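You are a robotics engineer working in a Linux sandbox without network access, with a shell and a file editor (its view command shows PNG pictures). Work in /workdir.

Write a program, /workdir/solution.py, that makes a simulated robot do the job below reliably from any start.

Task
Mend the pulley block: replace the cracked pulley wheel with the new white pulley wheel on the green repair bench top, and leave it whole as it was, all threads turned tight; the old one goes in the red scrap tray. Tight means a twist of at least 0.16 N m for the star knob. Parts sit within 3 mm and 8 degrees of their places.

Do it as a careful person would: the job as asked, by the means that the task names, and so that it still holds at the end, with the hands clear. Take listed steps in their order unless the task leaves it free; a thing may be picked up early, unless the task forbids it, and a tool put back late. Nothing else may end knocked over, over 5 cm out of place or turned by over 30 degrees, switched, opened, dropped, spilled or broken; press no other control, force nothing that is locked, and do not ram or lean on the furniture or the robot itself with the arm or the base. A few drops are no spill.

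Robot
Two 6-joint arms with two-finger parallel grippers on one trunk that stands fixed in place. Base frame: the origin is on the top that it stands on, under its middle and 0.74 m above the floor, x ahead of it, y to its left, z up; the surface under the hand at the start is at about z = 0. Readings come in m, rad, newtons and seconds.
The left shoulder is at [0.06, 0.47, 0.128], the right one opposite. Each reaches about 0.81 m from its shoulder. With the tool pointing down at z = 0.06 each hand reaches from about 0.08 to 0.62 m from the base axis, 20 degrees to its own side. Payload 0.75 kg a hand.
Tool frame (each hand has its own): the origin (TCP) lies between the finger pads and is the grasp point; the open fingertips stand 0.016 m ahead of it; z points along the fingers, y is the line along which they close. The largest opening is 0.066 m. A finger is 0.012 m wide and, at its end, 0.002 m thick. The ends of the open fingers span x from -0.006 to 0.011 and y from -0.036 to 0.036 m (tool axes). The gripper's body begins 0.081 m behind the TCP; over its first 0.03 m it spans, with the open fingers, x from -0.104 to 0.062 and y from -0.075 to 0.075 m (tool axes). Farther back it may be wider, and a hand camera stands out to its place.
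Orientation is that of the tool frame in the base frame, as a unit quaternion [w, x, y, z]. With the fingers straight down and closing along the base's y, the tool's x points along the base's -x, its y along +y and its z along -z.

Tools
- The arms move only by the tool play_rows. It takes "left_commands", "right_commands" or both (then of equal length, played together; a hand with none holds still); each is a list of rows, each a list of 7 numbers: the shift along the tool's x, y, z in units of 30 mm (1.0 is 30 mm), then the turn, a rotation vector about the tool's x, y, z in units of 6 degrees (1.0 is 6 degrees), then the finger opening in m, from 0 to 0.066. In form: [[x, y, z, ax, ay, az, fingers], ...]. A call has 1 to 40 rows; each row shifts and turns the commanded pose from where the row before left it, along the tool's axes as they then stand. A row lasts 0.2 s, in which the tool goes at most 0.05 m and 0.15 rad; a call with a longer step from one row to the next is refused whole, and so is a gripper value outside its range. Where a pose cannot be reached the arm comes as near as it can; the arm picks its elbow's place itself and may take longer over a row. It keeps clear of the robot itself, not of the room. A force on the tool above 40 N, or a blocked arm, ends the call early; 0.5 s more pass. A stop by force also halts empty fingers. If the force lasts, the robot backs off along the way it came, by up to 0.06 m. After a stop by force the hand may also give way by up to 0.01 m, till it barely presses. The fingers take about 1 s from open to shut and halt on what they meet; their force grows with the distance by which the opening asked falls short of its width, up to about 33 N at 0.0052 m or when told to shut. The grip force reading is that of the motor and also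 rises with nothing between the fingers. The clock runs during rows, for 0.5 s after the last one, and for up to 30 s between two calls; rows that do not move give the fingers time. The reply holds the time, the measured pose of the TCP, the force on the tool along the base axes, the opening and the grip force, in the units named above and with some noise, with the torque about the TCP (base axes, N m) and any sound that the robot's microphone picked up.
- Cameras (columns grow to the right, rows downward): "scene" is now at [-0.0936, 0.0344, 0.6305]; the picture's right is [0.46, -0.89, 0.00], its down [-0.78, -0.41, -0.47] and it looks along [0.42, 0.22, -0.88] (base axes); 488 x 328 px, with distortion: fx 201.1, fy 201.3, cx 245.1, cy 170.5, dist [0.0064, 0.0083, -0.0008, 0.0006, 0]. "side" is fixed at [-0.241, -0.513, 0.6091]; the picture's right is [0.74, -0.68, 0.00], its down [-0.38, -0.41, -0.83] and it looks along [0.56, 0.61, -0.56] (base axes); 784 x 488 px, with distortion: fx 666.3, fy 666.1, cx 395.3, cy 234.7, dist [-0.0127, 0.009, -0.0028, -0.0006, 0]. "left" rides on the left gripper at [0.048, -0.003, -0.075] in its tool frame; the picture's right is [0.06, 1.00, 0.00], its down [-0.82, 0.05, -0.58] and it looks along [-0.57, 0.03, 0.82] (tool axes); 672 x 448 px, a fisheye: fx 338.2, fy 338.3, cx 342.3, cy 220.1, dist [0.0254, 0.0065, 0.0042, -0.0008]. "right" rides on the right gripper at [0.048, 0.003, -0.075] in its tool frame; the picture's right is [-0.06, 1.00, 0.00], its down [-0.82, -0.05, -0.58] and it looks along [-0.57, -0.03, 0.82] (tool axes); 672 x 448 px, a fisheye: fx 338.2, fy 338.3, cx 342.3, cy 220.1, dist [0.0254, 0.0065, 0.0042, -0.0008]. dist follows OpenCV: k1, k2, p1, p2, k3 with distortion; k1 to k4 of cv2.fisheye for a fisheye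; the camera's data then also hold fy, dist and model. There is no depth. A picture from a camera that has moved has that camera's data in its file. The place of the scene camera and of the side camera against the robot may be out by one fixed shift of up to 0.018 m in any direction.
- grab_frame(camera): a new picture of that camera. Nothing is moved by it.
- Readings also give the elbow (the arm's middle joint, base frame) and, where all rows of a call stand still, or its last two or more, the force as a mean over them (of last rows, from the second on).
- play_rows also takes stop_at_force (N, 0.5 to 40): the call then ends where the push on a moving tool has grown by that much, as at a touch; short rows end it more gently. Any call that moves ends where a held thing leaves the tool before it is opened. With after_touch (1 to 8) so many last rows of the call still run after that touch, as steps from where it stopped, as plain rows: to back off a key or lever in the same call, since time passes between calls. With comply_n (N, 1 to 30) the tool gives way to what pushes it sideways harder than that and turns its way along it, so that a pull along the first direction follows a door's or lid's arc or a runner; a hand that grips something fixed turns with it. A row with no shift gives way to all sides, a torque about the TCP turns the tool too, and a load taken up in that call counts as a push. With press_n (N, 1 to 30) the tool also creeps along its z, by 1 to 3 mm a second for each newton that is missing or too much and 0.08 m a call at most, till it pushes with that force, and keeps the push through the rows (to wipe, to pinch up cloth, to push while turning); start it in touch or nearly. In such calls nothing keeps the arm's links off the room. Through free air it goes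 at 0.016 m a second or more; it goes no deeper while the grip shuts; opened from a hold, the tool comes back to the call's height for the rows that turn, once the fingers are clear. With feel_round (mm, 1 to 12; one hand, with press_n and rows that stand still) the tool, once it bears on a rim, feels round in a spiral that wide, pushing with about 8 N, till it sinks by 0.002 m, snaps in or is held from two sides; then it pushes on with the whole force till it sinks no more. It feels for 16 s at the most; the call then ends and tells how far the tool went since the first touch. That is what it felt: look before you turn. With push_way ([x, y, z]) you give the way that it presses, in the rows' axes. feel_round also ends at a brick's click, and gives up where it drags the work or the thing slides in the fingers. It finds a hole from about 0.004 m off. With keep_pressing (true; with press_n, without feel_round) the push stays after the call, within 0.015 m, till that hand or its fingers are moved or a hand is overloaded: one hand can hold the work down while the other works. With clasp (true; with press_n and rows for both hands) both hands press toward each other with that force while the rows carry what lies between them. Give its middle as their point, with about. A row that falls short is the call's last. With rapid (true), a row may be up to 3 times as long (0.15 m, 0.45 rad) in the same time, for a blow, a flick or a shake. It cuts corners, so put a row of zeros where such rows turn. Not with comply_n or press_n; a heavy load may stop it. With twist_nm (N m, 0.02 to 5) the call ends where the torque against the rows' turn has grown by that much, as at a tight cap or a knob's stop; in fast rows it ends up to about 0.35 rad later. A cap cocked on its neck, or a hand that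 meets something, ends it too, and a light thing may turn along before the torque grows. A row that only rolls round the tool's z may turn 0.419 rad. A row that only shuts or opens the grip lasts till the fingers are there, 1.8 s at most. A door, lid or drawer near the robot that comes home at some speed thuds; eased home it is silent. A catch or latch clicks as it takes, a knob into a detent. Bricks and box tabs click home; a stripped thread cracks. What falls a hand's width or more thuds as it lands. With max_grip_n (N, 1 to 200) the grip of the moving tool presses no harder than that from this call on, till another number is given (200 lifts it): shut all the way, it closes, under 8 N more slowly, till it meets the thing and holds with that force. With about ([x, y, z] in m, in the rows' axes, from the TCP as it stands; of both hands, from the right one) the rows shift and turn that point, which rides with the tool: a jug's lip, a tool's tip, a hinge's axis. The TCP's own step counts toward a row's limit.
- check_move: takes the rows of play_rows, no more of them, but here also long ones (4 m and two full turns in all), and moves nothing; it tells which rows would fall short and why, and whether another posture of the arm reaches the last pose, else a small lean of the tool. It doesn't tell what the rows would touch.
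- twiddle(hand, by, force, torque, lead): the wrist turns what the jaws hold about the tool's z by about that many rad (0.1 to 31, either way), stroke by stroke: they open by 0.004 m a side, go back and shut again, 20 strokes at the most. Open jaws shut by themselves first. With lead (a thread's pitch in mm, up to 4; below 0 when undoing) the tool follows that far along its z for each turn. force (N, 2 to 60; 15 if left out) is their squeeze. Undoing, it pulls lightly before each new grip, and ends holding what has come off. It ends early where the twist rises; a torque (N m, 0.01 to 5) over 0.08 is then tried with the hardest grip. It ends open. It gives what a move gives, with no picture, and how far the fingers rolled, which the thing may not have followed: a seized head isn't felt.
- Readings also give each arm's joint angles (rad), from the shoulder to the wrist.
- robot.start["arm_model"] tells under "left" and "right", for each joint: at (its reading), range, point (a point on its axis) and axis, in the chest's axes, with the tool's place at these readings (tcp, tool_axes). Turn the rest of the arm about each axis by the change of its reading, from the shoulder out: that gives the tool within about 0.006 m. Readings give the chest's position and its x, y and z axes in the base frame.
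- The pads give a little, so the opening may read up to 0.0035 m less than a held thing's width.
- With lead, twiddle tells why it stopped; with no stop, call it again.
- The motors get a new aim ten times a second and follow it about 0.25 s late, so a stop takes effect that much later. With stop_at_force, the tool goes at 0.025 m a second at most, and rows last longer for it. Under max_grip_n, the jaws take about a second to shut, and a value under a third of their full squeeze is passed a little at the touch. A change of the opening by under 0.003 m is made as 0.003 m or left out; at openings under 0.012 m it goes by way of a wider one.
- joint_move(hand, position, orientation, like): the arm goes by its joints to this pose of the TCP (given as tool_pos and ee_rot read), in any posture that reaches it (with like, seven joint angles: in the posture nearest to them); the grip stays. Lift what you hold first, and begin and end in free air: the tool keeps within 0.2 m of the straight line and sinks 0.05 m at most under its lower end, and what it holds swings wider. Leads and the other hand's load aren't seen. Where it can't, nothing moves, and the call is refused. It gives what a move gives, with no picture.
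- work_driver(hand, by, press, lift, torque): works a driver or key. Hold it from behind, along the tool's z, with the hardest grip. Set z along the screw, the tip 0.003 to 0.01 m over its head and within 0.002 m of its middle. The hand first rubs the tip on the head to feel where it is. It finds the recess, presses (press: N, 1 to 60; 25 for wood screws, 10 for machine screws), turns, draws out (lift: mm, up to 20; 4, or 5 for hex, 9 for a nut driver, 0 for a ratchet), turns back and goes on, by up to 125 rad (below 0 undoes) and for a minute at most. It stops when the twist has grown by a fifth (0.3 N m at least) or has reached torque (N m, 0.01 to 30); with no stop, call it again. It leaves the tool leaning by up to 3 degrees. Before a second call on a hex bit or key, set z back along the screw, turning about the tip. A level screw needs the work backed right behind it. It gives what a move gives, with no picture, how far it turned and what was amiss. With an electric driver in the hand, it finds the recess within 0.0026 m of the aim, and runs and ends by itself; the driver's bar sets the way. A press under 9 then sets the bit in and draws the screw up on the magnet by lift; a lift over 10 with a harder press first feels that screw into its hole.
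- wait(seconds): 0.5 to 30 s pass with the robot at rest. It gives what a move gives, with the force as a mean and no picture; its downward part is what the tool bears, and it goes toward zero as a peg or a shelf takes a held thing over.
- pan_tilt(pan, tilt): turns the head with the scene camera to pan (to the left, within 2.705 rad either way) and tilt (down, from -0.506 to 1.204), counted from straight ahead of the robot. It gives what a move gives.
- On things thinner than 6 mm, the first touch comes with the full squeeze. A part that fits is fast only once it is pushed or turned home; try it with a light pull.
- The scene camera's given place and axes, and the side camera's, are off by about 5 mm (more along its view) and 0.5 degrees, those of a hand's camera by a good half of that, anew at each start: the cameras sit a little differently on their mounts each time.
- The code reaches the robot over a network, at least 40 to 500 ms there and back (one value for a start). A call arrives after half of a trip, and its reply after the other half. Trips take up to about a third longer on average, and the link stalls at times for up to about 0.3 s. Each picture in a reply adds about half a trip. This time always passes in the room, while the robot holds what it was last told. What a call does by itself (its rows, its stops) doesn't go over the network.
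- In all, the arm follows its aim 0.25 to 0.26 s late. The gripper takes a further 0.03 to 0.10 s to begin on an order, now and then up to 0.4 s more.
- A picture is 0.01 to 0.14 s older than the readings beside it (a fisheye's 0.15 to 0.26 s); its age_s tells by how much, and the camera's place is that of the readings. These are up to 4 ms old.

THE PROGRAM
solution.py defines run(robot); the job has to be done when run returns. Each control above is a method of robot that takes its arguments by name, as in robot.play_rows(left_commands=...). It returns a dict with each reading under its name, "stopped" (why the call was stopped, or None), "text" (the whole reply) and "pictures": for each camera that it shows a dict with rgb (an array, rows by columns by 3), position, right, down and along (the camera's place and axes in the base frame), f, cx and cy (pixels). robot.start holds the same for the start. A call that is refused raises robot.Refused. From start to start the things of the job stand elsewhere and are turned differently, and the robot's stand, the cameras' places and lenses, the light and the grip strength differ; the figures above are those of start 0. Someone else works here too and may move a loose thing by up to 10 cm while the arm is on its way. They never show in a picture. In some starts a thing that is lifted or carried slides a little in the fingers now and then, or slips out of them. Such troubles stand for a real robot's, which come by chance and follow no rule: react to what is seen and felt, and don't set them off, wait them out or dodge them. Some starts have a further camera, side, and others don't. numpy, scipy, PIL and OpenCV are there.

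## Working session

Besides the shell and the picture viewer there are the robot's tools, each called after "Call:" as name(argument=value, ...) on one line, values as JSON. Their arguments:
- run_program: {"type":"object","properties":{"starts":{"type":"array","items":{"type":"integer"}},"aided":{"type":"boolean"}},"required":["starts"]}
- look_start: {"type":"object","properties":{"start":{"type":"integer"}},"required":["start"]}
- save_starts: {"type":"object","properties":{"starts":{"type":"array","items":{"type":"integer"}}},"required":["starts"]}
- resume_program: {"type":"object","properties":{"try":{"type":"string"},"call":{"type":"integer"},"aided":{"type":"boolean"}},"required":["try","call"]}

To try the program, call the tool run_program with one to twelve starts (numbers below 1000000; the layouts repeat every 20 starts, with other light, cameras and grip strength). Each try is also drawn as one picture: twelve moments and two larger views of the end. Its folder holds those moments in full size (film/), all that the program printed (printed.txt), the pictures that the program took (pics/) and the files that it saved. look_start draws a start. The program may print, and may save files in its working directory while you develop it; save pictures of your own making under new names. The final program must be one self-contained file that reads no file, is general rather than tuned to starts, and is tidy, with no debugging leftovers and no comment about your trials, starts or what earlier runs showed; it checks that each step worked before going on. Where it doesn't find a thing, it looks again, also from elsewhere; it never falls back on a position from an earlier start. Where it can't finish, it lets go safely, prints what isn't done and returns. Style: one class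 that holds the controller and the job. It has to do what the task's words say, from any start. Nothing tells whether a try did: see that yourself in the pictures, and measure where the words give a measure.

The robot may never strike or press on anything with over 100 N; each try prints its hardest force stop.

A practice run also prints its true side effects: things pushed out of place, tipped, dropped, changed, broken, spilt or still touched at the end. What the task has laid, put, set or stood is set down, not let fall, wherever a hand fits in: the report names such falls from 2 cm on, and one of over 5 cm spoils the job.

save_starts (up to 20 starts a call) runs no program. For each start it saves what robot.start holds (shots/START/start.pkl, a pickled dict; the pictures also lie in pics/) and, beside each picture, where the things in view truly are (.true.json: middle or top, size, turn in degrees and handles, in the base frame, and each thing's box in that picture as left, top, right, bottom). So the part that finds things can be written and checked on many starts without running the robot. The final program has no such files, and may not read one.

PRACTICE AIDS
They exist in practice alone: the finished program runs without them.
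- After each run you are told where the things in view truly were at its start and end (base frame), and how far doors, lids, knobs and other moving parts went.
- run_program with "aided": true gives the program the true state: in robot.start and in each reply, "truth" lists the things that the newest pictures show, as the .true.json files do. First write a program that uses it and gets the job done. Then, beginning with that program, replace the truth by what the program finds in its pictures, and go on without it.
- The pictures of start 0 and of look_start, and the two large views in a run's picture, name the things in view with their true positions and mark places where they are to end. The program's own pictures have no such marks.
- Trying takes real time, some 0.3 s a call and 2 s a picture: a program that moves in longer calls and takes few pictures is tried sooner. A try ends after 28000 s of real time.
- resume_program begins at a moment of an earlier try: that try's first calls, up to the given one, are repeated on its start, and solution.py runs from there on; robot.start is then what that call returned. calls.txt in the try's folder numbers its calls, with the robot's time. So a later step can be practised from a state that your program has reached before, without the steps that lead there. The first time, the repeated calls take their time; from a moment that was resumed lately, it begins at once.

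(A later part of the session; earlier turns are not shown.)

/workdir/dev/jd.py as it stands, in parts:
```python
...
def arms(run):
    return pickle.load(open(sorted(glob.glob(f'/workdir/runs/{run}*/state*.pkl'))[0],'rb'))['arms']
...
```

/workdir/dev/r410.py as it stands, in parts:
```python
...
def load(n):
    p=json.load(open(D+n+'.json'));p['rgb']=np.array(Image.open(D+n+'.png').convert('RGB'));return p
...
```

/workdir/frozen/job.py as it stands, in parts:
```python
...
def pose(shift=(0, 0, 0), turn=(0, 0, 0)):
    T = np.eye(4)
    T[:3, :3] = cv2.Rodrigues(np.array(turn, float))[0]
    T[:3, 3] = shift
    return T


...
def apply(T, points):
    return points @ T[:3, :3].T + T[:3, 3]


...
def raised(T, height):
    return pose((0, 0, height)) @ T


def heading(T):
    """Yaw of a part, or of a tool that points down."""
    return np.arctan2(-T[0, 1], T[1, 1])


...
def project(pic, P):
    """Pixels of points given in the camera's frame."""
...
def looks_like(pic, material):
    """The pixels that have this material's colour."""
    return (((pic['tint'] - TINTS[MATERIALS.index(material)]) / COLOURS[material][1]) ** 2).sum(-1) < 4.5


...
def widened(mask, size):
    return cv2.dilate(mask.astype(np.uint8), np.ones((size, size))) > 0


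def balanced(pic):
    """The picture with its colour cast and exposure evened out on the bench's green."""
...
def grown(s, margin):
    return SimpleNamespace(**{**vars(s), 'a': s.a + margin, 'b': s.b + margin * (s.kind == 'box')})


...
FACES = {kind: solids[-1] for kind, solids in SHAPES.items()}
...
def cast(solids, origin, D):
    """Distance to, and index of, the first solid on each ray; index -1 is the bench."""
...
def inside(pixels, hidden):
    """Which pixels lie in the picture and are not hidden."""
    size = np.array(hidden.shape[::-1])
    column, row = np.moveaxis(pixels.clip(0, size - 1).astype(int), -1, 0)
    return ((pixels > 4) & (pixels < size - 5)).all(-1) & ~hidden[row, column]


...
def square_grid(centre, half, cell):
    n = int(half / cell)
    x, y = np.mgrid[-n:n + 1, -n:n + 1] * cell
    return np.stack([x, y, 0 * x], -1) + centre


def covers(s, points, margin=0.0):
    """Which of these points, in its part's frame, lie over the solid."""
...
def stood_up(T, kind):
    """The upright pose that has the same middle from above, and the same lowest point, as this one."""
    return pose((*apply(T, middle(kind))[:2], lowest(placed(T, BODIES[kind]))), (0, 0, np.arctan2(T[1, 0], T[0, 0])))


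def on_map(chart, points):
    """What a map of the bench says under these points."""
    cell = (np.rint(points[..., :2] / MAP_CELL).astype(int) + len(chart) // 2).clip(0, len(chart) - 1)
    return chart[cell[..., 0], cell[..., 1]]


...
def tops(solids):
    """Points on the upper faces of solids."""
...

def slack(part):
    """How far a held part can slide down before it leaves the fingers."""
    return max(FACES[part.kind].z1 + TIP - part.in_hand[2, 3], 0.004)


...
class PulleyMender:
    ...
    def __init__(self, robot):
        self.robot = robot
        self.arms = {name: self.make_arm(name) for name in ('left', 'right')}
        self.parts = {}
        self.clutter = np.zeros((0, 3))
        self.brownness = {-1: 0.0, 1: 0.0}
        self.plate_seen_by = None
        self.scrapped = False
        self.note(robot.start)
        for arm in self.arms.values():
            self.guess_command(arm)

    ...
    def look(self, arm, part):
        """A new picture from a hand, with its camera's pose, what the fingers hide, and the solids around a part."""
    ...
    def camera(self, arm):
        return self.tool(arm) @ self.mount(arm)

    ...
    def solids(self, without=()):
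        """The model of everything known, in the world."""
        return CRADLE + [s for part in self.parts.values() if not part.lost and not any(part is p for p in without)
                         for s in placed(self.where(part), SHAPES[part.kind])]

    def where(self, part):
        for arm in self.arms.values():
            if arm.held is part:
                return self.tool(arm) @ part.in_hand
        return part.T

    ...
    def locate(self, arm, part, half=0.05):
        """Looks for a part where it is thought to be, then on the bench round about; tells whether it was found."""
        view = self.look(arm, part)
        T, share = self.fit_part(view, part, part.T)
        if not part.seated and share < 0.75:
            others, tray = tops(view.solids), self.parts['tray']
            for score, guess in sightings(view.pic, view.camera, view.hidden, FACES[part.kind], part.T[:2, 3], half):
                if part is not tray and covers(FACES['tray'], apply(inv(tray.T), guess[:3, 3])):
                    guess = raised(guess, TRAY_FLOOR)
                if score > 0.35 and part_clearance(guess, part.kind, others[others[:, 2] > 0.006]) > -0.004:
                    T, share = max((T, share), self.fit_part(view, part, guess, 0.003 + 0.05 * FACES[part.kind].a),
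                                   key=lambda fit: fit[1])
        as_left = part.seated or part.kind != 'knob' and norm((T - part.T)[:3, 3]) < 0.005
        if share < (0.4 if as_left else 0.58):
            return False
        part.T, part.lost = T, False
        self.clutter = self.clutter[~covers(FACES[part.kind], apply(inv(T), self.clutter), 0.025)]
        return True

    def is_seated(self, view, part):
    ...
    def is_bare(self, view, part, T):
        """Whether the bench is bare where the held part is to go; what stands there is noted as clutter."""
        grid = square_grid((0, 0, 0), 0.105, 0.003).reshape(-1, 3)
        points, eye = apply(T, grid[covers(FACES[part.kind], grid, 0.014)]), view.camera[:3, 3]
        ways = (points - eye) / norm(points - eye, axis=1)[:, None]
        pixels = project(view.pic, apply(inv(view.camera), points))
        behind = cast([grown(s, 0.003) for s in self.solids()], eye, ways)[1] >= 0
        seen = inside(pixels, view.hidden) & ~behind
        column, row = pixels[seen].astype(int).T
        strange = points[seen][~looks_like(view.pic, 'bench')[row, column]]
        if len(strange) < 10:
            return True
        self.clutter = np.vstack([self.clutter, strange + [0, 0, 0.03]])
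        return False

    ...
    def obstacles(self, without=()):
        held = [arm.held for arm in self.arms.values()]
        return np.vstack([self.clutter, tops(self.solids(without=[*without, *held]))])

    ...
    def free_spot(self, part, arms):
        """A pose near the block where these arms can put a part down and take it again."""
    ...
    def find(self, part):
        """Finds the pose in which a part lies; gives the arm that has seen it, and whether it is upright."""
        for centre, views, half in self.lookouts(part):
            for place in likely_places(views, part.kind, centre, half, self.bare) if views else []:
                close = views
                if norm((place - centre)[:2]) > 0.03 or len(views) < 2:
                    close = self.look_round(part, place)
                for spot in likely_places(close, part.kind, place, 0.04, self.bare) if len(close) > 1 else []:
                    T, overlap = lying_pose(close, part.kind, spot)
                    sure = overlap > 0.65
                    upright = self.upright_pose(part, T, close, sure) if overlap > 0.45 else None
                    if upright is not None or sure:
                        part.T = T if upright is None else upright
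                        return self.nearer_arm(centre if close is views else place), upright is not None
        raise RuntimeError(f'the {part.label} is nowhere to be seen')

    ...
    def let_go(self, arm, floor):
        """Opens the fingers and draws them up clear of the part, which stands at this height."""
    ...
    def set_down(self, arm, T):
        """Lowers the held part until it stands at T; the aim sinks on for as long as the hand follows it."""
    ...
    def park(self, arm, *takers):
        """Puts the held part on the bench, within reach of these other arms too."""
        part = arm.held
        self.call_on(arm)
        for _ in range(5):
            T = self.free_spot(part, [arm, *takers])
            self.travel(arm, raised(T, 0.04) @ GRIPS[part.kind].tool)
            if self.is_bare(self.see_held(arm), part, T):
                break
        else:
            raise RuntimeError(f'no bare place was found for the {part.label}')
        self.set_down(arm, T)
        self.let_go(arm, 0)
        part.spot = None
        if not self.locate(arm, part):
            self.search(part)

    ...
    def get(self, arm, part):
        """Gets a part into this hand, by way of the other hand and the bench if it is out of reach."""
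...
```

```bash
cd /workdir && cat > /tmp/v.py <<E
import sys;sys.path[:0]=['/workdir/frozen','/workdir/dev']
import pickle,cv2,numpy as np,glob,collections
from job import *
from multiprocessing import Pool
np.set_printoptions(precision=3,suppress=True,linewidth=200)
def one(f):
    try: d=pickle.load(open(f,'rb'))
    except Exception as e: return None
    if 'see_held' not in d.get('tag',''): return None
    j=PulleyMender.__new__(PulleyMender);vars(j).update(d['state'])
    a=j.arms[d['arm']];part=a.held
    if part is None or not hasattr(j,'bare') or part.kind=='cracked': return None
    W=j.where(part)
    if abs(W[2,3]-0.04)>0.008 or (abs(W[:2,3])<[0.04,0.1]).all(): return None
    try:
        pic=balanced(d['pic']);j.snap=lambda arm:pic
        view=j.look(a,part)
    except Exception as e: return None
    T=pose((*W[:2,3],0),(0,0,heading(W)))
    out=[]
    for margin in (0.014,0.022,0.03,0.04):
        grid = square_grid((0, 0, 0), 0.135, 0.003).reshape(-1, 3)
        points, eye = apply(T, grid[covers(FACES[part.kind], grid, margin)]), view.camera[:3, 3]
        ways = (points - eye) / norm(points - eye, axis=1)[:, None]
        pixels = project(view.pic, apply(inv(view.camera), points))
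        behind = cast([grown(s, 0.003) for s in j.solids()], eye, ways)[1] >= 0
        seen = inside(pixels, view.hidden) & ~behind
        column, row = pixels[seen].astype(int).T
        strange = points[seen][~looks_like(view.pic, 'bench')[row, column]]
        out.append((len(strange),int((~on_map(widened(~j.bare,5),strange)).sum())))
    return f,part.kind,out
fs=sorted(glob.glob('/workdir/runs/0[3-5]*/look*.pkl'));print(len(fs))
with Pool(8) as p: R=[r for r in p.map(one,fs,chunksize=20) if r]
print(len(R))
for r in R:
    if r[2][-1][0]>=5: print(r[0][14:],r[1],r[2])
E
time python /tmp/v.py; nproc
```

```text
6195
290
037_start136/look219.pkl cover [(0, 0), (0, 0), (3, 0), (21, 0)]
051_start422/look098.pkl washer [(17, 17), (54, 54), (102, 102), (168, 168)]
051_start422/look116.pkl washer [(0, 0), (0, 0), (0, 0), (35, 35)]
051_start422/look120.pkl washer [(0, 0), (0, 0), (0, 0), (41, 41)]
051_start422/look125.pkl washer [(0, 0), (0, 0), (0, 0), (34, 34)]
051_start422/look130.pkl washer [(0, 0), (0, 0), (0, 0), (36, 36)]
051_start422/look135.pkl washer [(0, 0), (0, 0), (0, 0), (33, 33)]
051_start422/look141.pkl washer [(0, 0), (0, 0), (12, 12), (60, 60)]
2
real	0m21.902s
user	0m34.341s
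sys	0m3.482s
```

```bash
cd /workdir && grep -n -E "new wheel|NO ROOM|SEARCH|FOUND|NOT BARE|stray|drag" runs/051_start422/log.txt | cut -c1-200 | head -50; cat dev/fake.py | head -40; ls dev
```

```text
49:  98 NOT BARE
90:  181 SEARCH spacer
95:  189 NO ROOM spacer [-13.85 -58.27  44.35]
96:  189 stray room 4.0
97:  194 picked stray, lean 18 tcp [-14.47 -63.97 105.68] w 0.019 F [-3.0, 13.5, -2.4] q6 -0.52
102:  205 FOUND spacer  [ 69.57 307.13  -0.19] [([65, 310, 7], 0)]
115:  230 SEARCH spacer
121:  289 NO ROOM spacer [-18.51  51.68  44.53]
122:  289 stray room 1.1
123:  294 picked stray, lean 17 tcp [-18.64  49.98 109.49] w 0.019 F [-0.5, -0.1, -3.7] q6 0.81
128:  305 FOUND spacer  [ 66.74 305.09  -0.06] [([-1, 46, 52], 0), ([62, 309, 7], 0)]
144:  339 locate new wheel False [-98.69  95.3   -0.  ] change [0. 0. 0. 0.] [0.0]
145:  339 SEARCH new wheel
149:  351 NO ROOM new wheel [-179.32  139.46   -0.5 ]
150:  351 stray room 1.5
151:  352 drag move tcp [-176.06  139.75   71.61] w 0.0119 F [0.0, -0.4, 2.7] q6 1.25
152:  353 drag move tcp [-176.23  138.27   35.55] w 0.0 F [-0.2, 2.6, 15.5] q6 1.25
153:  354 drag move tcp [-141.42  140.62   35.4 ] w 0.0 F [-2.4, -5.1, 10.5] q6 1.1
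154:  355 drag move tcp [-136.78  148.53   72.65] w 0.0 F [-0.1, 0.6, -3.5] q6 1.1
155:  355 dragged [-140.68  149.81   -0.5 ]
159:  361 FOUND new wheel  [-142.71  143.81   -0.41] [([-1, 46, 39], 0), ([-144, 147, 11], 0)]
160:  363 locate new wheel True [-143.11  144.52    0.43] change [-0.4   0.71  0.84  0.  ] [0.95]
161:  366 gripped new wheel [ 3.61  0.   17.87] tcp [-140.04  142.11   18.3 ] w 0.057 F [-0.3, 1.5, 1.7] q6 1.12
162:  368 DROP new wheel -20.51747823025519 38.69997593310677
163:  368 LOST new wheel [-20.04  38.62  88.42] None
165:  372 SEARCH new wheel
169:  382 FOUND new wheel  [-144.07    7.66   -1.18] [([-1, 46, 39], 0), ([-143, 11, 11], 180)]
171:  386 locate new wheel True [-143.92    8.6    -0.13] change [0.15 0.95 1.04 0.  ] [0.96]
172:  389 gripped new wheel [ 4.86  0.   18.98] tcp [-138.9     9.57   18.86] w 0.0577 F [-0.6, -1.4, -0.1] q6 1.97
173:  391 held new wheel [ 4.29  0.05 17.85] change [ 0.57  0.05  1.12  0.    1.04 -0.  ] foot [  0.15 -42.65 102.79] [0.96]
175:  398 held new wheel [ 4.28  0.05 17.88] change [ 0.01 -0.   -0.03  0.    0.44 -0.  ] foot [ -0.35 -42.66  77.36] [0.96]
176:  400 LOWER left new wheel z28 5.0>5.1/1N -1.1>0.1/9N
180:  404 CHECKPOINT 9 lay ['new wheel'] clock 853.8 wall 1702
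186:  416 SEARCH spacer
191:  424 NO ROOM spacer [ 15.9  -32.36  43.83]
192:  424 stray room 6.2
193:  434 picked stray, lean 17 tcp [ 21.3  -29.82 106.97] w 0.0192 F [0.4, -0.2, -4.9] q6 1.7
198:  445 FOUND spacer  [ 65.55 306.61  -0.1 ] [([-1, 46, 52], 0), ([-1, -40, 26], 0), ([61, 310, 7], 0)]
# offline check of the planning on the saved starts
from dbg import *
import time
class R:
    Refused=Exception
    def __init__(s,n): s.start=pickle.load(open(f'/workdir/shots/{n}/start.pkl','rb'))
    def pan_tilt(s,**k): return s.start
    def grab_frame(s,camera): return s.start
ims=[]
for n in map(int,sys.argv[1:]):
    j=PulleyMender(R(n));j.call_on=lambda a:None
    try: j.survey()
    except RuntimeError as e: print(n,e);continue
    t0=time.time()
    ends = [downward((0, end * AXLE_Y, 0.13), 0) for end in (-1, 1)]
    m,h=sorted(j.arms.values(), key=lambda arm: max(j.stretch(arm, T) for T in ends));P=j.parts;far=-m.side
    P['wheel',-1].kind='cracked';j.main,j.helper,j.end=m,h,-1;P['new wheel'].seat=P['wheel',-1].seat;out=[]
    try: j.share_bench()
    except RuntimeError as e: out.append('PLAN '+str(e))
    t1=time.time()-t0
    for k in(('knob',far),('knob',-far),('washer',far),('washer',-far),'cover',('spacer',-1)):
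        try: P[k].T=j.free_spot(P[k],[m]);P[k].seated=False;P[k].spot=None
        except RuntimeError: out.append(f'no room {k}')
    need=[not any(j.reaches(a,P['wheel',-1]) and j.reaches(a,P['tray']) for a in (m,h)),not j.reaches(m,P['new wheel'])]
    for k in (('wheel',-1),'new wheel'):
        try: out.append(np.round(j.free_spot(P[k],[m,h])[:2,3]*1e3))
        except RuntimeError: out.append(f'no room {k}')
    print(n,m.name,'need',need,[np.round(T[:2,3]*1e3) for T in j.exchange],out,round(t1,1),flush=True)
    im=np.full((330,360,3),255,np.uint8);px=lambda p:(int(180-p[1]*500),int(160-p[0]*500))
    for p in j.spots: cv2.circle(im,px(p),0,(0,200,0),1)
    for p in j.obstacles(): cv2.circle(im,px(p),1,(int(min(255,p[2]*2000)),0,int(max(0,255-p[2]*2000))),-1)
    for T in j.exchange: cv2.circle(im,px(T[:3,3]),14,(0,0,0),1)
    cv2.putText(im,str(n),(5,20),0,.7,(0,0,0),2);ims.append(im)
ims+=[ims[0]*0]*(-len(ims)%5)
cv2.imwrite('/workdir/view/a.png',np.vstack([np.hstack(ims[i:i+5]) for i in range(0,len(ims),5)]))
__pycache__
ba.py
cases.py
col.py
dbg.py
drop.py
exp1.py
exp3.py
fake.py
jd.py
jd2.py
jd3.py
jd4.py
jd5.py
job_v1.py
job_v10.py
job_v11.py
job_v12.py
job_v13.py
job_v14.py
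job_v15.py
job_v2.py
job_v3.py
job_v4.py
job_v5.py
job_v6.py
job_v7.py
job_v8.py
job_v9.py
k1.py
k2.py
k3.py
k4.py
k5.py
kin.py
lay.py
lk.py
off.py
r410.py
r410b.py
r410c.py
s410.pkl
sm.py
sv.py
t1.py
t10.py
t11.py
t12.py
t13.py
t2.py
t3.py
t4.py
t5.py
t6.py
t7.py
t8.py
t9.py
t_117.py
t_127.py
t_129.py
t_a.py
t_all.py
t_at.py
t_c.py
t_cls.py
t_col.py
t_e.py
t_g.py
t_j.py
t_ly.py
t_main.py
t_room.py
t_share.py
t_sp.py
t_tr.py
t_tr2.py
t_v.py
vis.py
z1.py
v11 as solution.py at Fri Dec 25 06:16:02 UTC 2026
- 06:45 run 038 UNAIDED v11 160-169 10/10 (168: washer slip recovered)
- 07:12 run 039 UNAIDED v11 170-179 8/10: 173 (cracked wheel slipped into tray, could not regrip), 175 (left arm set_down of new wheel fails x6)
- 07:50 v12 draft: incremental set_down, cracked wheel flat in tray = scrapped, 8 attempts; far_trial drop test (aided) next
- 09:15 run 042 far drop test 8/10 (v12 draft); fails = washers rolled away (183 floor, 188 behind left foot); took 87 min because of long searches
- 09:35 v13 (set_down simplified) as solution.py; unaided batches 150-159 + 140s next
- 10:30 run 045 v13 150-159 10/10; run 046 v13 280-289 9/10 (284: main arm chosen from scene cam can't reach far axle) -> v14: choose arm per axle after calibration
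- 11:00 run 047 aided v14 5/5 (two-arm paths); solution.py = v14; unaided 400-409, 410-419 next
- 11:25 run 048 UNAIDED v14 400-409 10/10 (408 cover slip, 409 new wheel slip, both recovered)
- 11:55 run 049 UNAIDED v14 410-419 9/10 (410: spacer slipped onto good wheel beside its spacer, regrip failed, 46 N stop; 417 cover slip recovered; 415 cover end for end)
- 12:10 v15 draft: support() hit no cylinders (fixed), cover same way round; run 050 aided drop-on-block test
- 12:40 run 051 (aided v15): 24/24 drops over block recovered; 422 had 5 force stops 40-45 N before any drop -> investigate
```

```bash
cd /workdir && python - <<'E'
s=open('job.py').read()
def rep(a,b):
    global s
    assert s.count(a)==1,(s.count(a),a)
    s=s.replace(a,b)
rep("""        self.clutter = np.zeros((0, 3))
""","""        # Points on things to keep clear of: those on the map of the bench, and those that have turned up since.
        self.clutter, self.newcomers = np.zeros((0, 3)), np.zeros((0, 3))
""")
rep("""        part.T, part.lost = T, False
        self.clutter = self.clutter[~covers(FACES[part.kind], apply(inv(T), self.clutter), 0.025)]
        return True
""","""        part.T, part.lost = T, False
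        self.clutter, self.newcomers = apart_from(part, self.clutter), apart_from(part, self.newcomers)
        return True
""")
rep('''        """Whether the bench is bare where the held part is to go; what stands there is noted as clutter."""
        grid = square_grid((0, 0, 0), 0.105, 0.003).reshape(-1, 3)
        points, eye = apply(T, grid[covers(FACES[part.kind], grid, 0.014)]), view.camera[:3, 3]
''','''        """Whether the bench is bare round where the held part is to go; what has turned up there is noted."""
        grid = square_grid((0, 0, 0), 0.135, 0.003).reshape(-1, 3)
        points, eye = apply(T, grid[covers(FACES[part.kind], grid, 0.04)]), view.camera[:3, 3]
''')
rep("""        seen = inside(pixels, view.hidden) & ~behind
""","""        seen = inside(pixels, view.hidden) & ~behind & ~on_map(widened(~self.bare, 5), points)
""")
rep("""        self.clutter = np.vstack([self.clutter, strange + [0, 0, 0.03]])
""","""        self.newcomers = np.vstack([self.newcomers, strange + [0, 0, 0.03]])
""")
rep("np.vstack([self.clutter, tops(self.solids(without=[*without, *held]))])","np.vstack([self.clutter, self.newcomers, tops(self.solids(without=[*without, *held]))])")
rep("""                        part.T = T if upright is None else upright
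""","""                        part.T = T if upright is None else upright
                        self.newcomers = apart_from(part, self.newcomers)
""")
rep("""        self.set_down(arm, T)
        self.let_go(arm, 0)
""","""        # The place counts as taken until the part has come down there.
        self.newcomers = np.vstack([self.newcomers, raised(T, 0.03)[:3, 3]])
        self.set_down(arm, T)
        self.newcomers = self.newcomers[:-1]
        self.let_go(arm, 0)
""")
rep('''def slack(part):
''','''def apart_from(part, points):
    """Those of the points that are not on a part or right beside it."""
    return points[~covers(FACES[part.kind], apply(inv(stood_up(part.T, part.kind)), points), 0.025)]


def slack(part):
''')
open('job.py','w').write(s)
E
grep -n "clutter\|newcomers" job.py | cut -c1-170; awk 'length>120' job.py; sed -n '/def stretch_over/,/def facing/p' job.py
```

```text
715:        self.clutter, self.newcomers = np.zeros((0, 3)), np.zeros((0, 3))
1066:        self.clutter, self.newcomers = apart_from(part, self.clutter), apart_from(part, self.newcomers)
1090:        self.newcomers = np.vstack([self.newcomers, strange + [0, 0, 0.03]])
1142:        self.clutter = np.vstack([heaps, tops(self.columns())])
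1153:        return np.vstack([self.clutter, self.newcomers, tops(self.solids(without=[*without, *held]))])
1336:        cluttered = on_map(widened(~self.bare, 5), eye + view.rays * view.depth[:, None])
1340:            doubtful = np.where(who < 0, cluttered, alike[who]).reshape(grid.shape[1:])
1386:                        self.newcomers = apart_from(part, self.newcomers)
1571:        self.newcomers = np.vstack([self.newcomers, raised(T, 0.03)[:3, 3]])
1573:        self.newcomers = self.newcomers[:-1]
    def stretch_over(self, arm, y):
        """How far an arm has to stretch to work above the block at this place along it."""
        return self.stretch(arm, downward((0, y, 0.13), 0))

    def drawn_in(self, arm, T, stretch):
        """This pose, or the nearest one on its level that stretches the arm no farther than that."""
        way = (apply(self.base(arm), arm.pivots[0]) - T[:3, 3]) * [1, 1, 0]
        while self.stretch(arm, T) > stretch:
            T = pose(0.002 * way / norm(way)) @ T
        return T

    def bearing(self, arm, T):
        """The direction in which a pose lies from an arm's foot, in the base frame."""
        x, y, _ = apply(inv(self.base(arm)), T[:3, 3]) - arm.pivots[0]
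        return np.arctan2(y, x)

    def facing(self, arm, T, roll=0.0):
```

```bash
cd /workdir && cp job.py dev/job_v16.py && cp job.py frozen/job.py && cat > /tmp/v.py <<E
import sys;sys.path[:0]=['/workdir/frozen','/workdir/dev']
import pickle,cv2,numpy as np,glob,time
from job import *
np.set_printoptions(precision=3,suppress=True,linewidth=200)
st=pickle.load(open(sorted(glob.glob('/workdir/runs/051_start422/state*.pkl'))[0],'rb'))
for n in (98,116):
    d=pickle.load(open(f'/workdir/runs/051_start422/look{n:03d}.pkl','rb'))
    j=PulleyMender.__new__(PulleyMender);vars(j).update(d['state']);j.spots,j.clutter,j.newcomers=st['spots'],st['clutter'],np.zeros((0,3))
    a=j.arms[d['arm']];part=a.held;pic=balanced(d['pic']);j.snap=lambda arm:pic
    T=j.free_spot(part,[a]);t=time.time();print(n,T[:2,3],j.is_bare(j.look(a,part),part,T),len(j.newcomers),j.free_spot(part,[a])[:2,3],time.time()-t)
    w=j.parts['new wheel'];w.T=pose((-0.18,0.151,0));print(' left',len(apart_from(w,j.newcomers)),len(apart_from(w,np.zeros((0,3)))))
E
python /tmp/v.py && python -m pyflakes job.py 2>&1 | head -3; cp job.py solution.py
```

```text
98 [-0.186  0.102] False 159 [-0.114  0.222] 0.18576383590698242
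 left 0 0
116 [-0.15   0.162] False 119 [-0.054  0.246] 0.1621561050415039
 left 0 0
python3.13: No module named pyflakes
```

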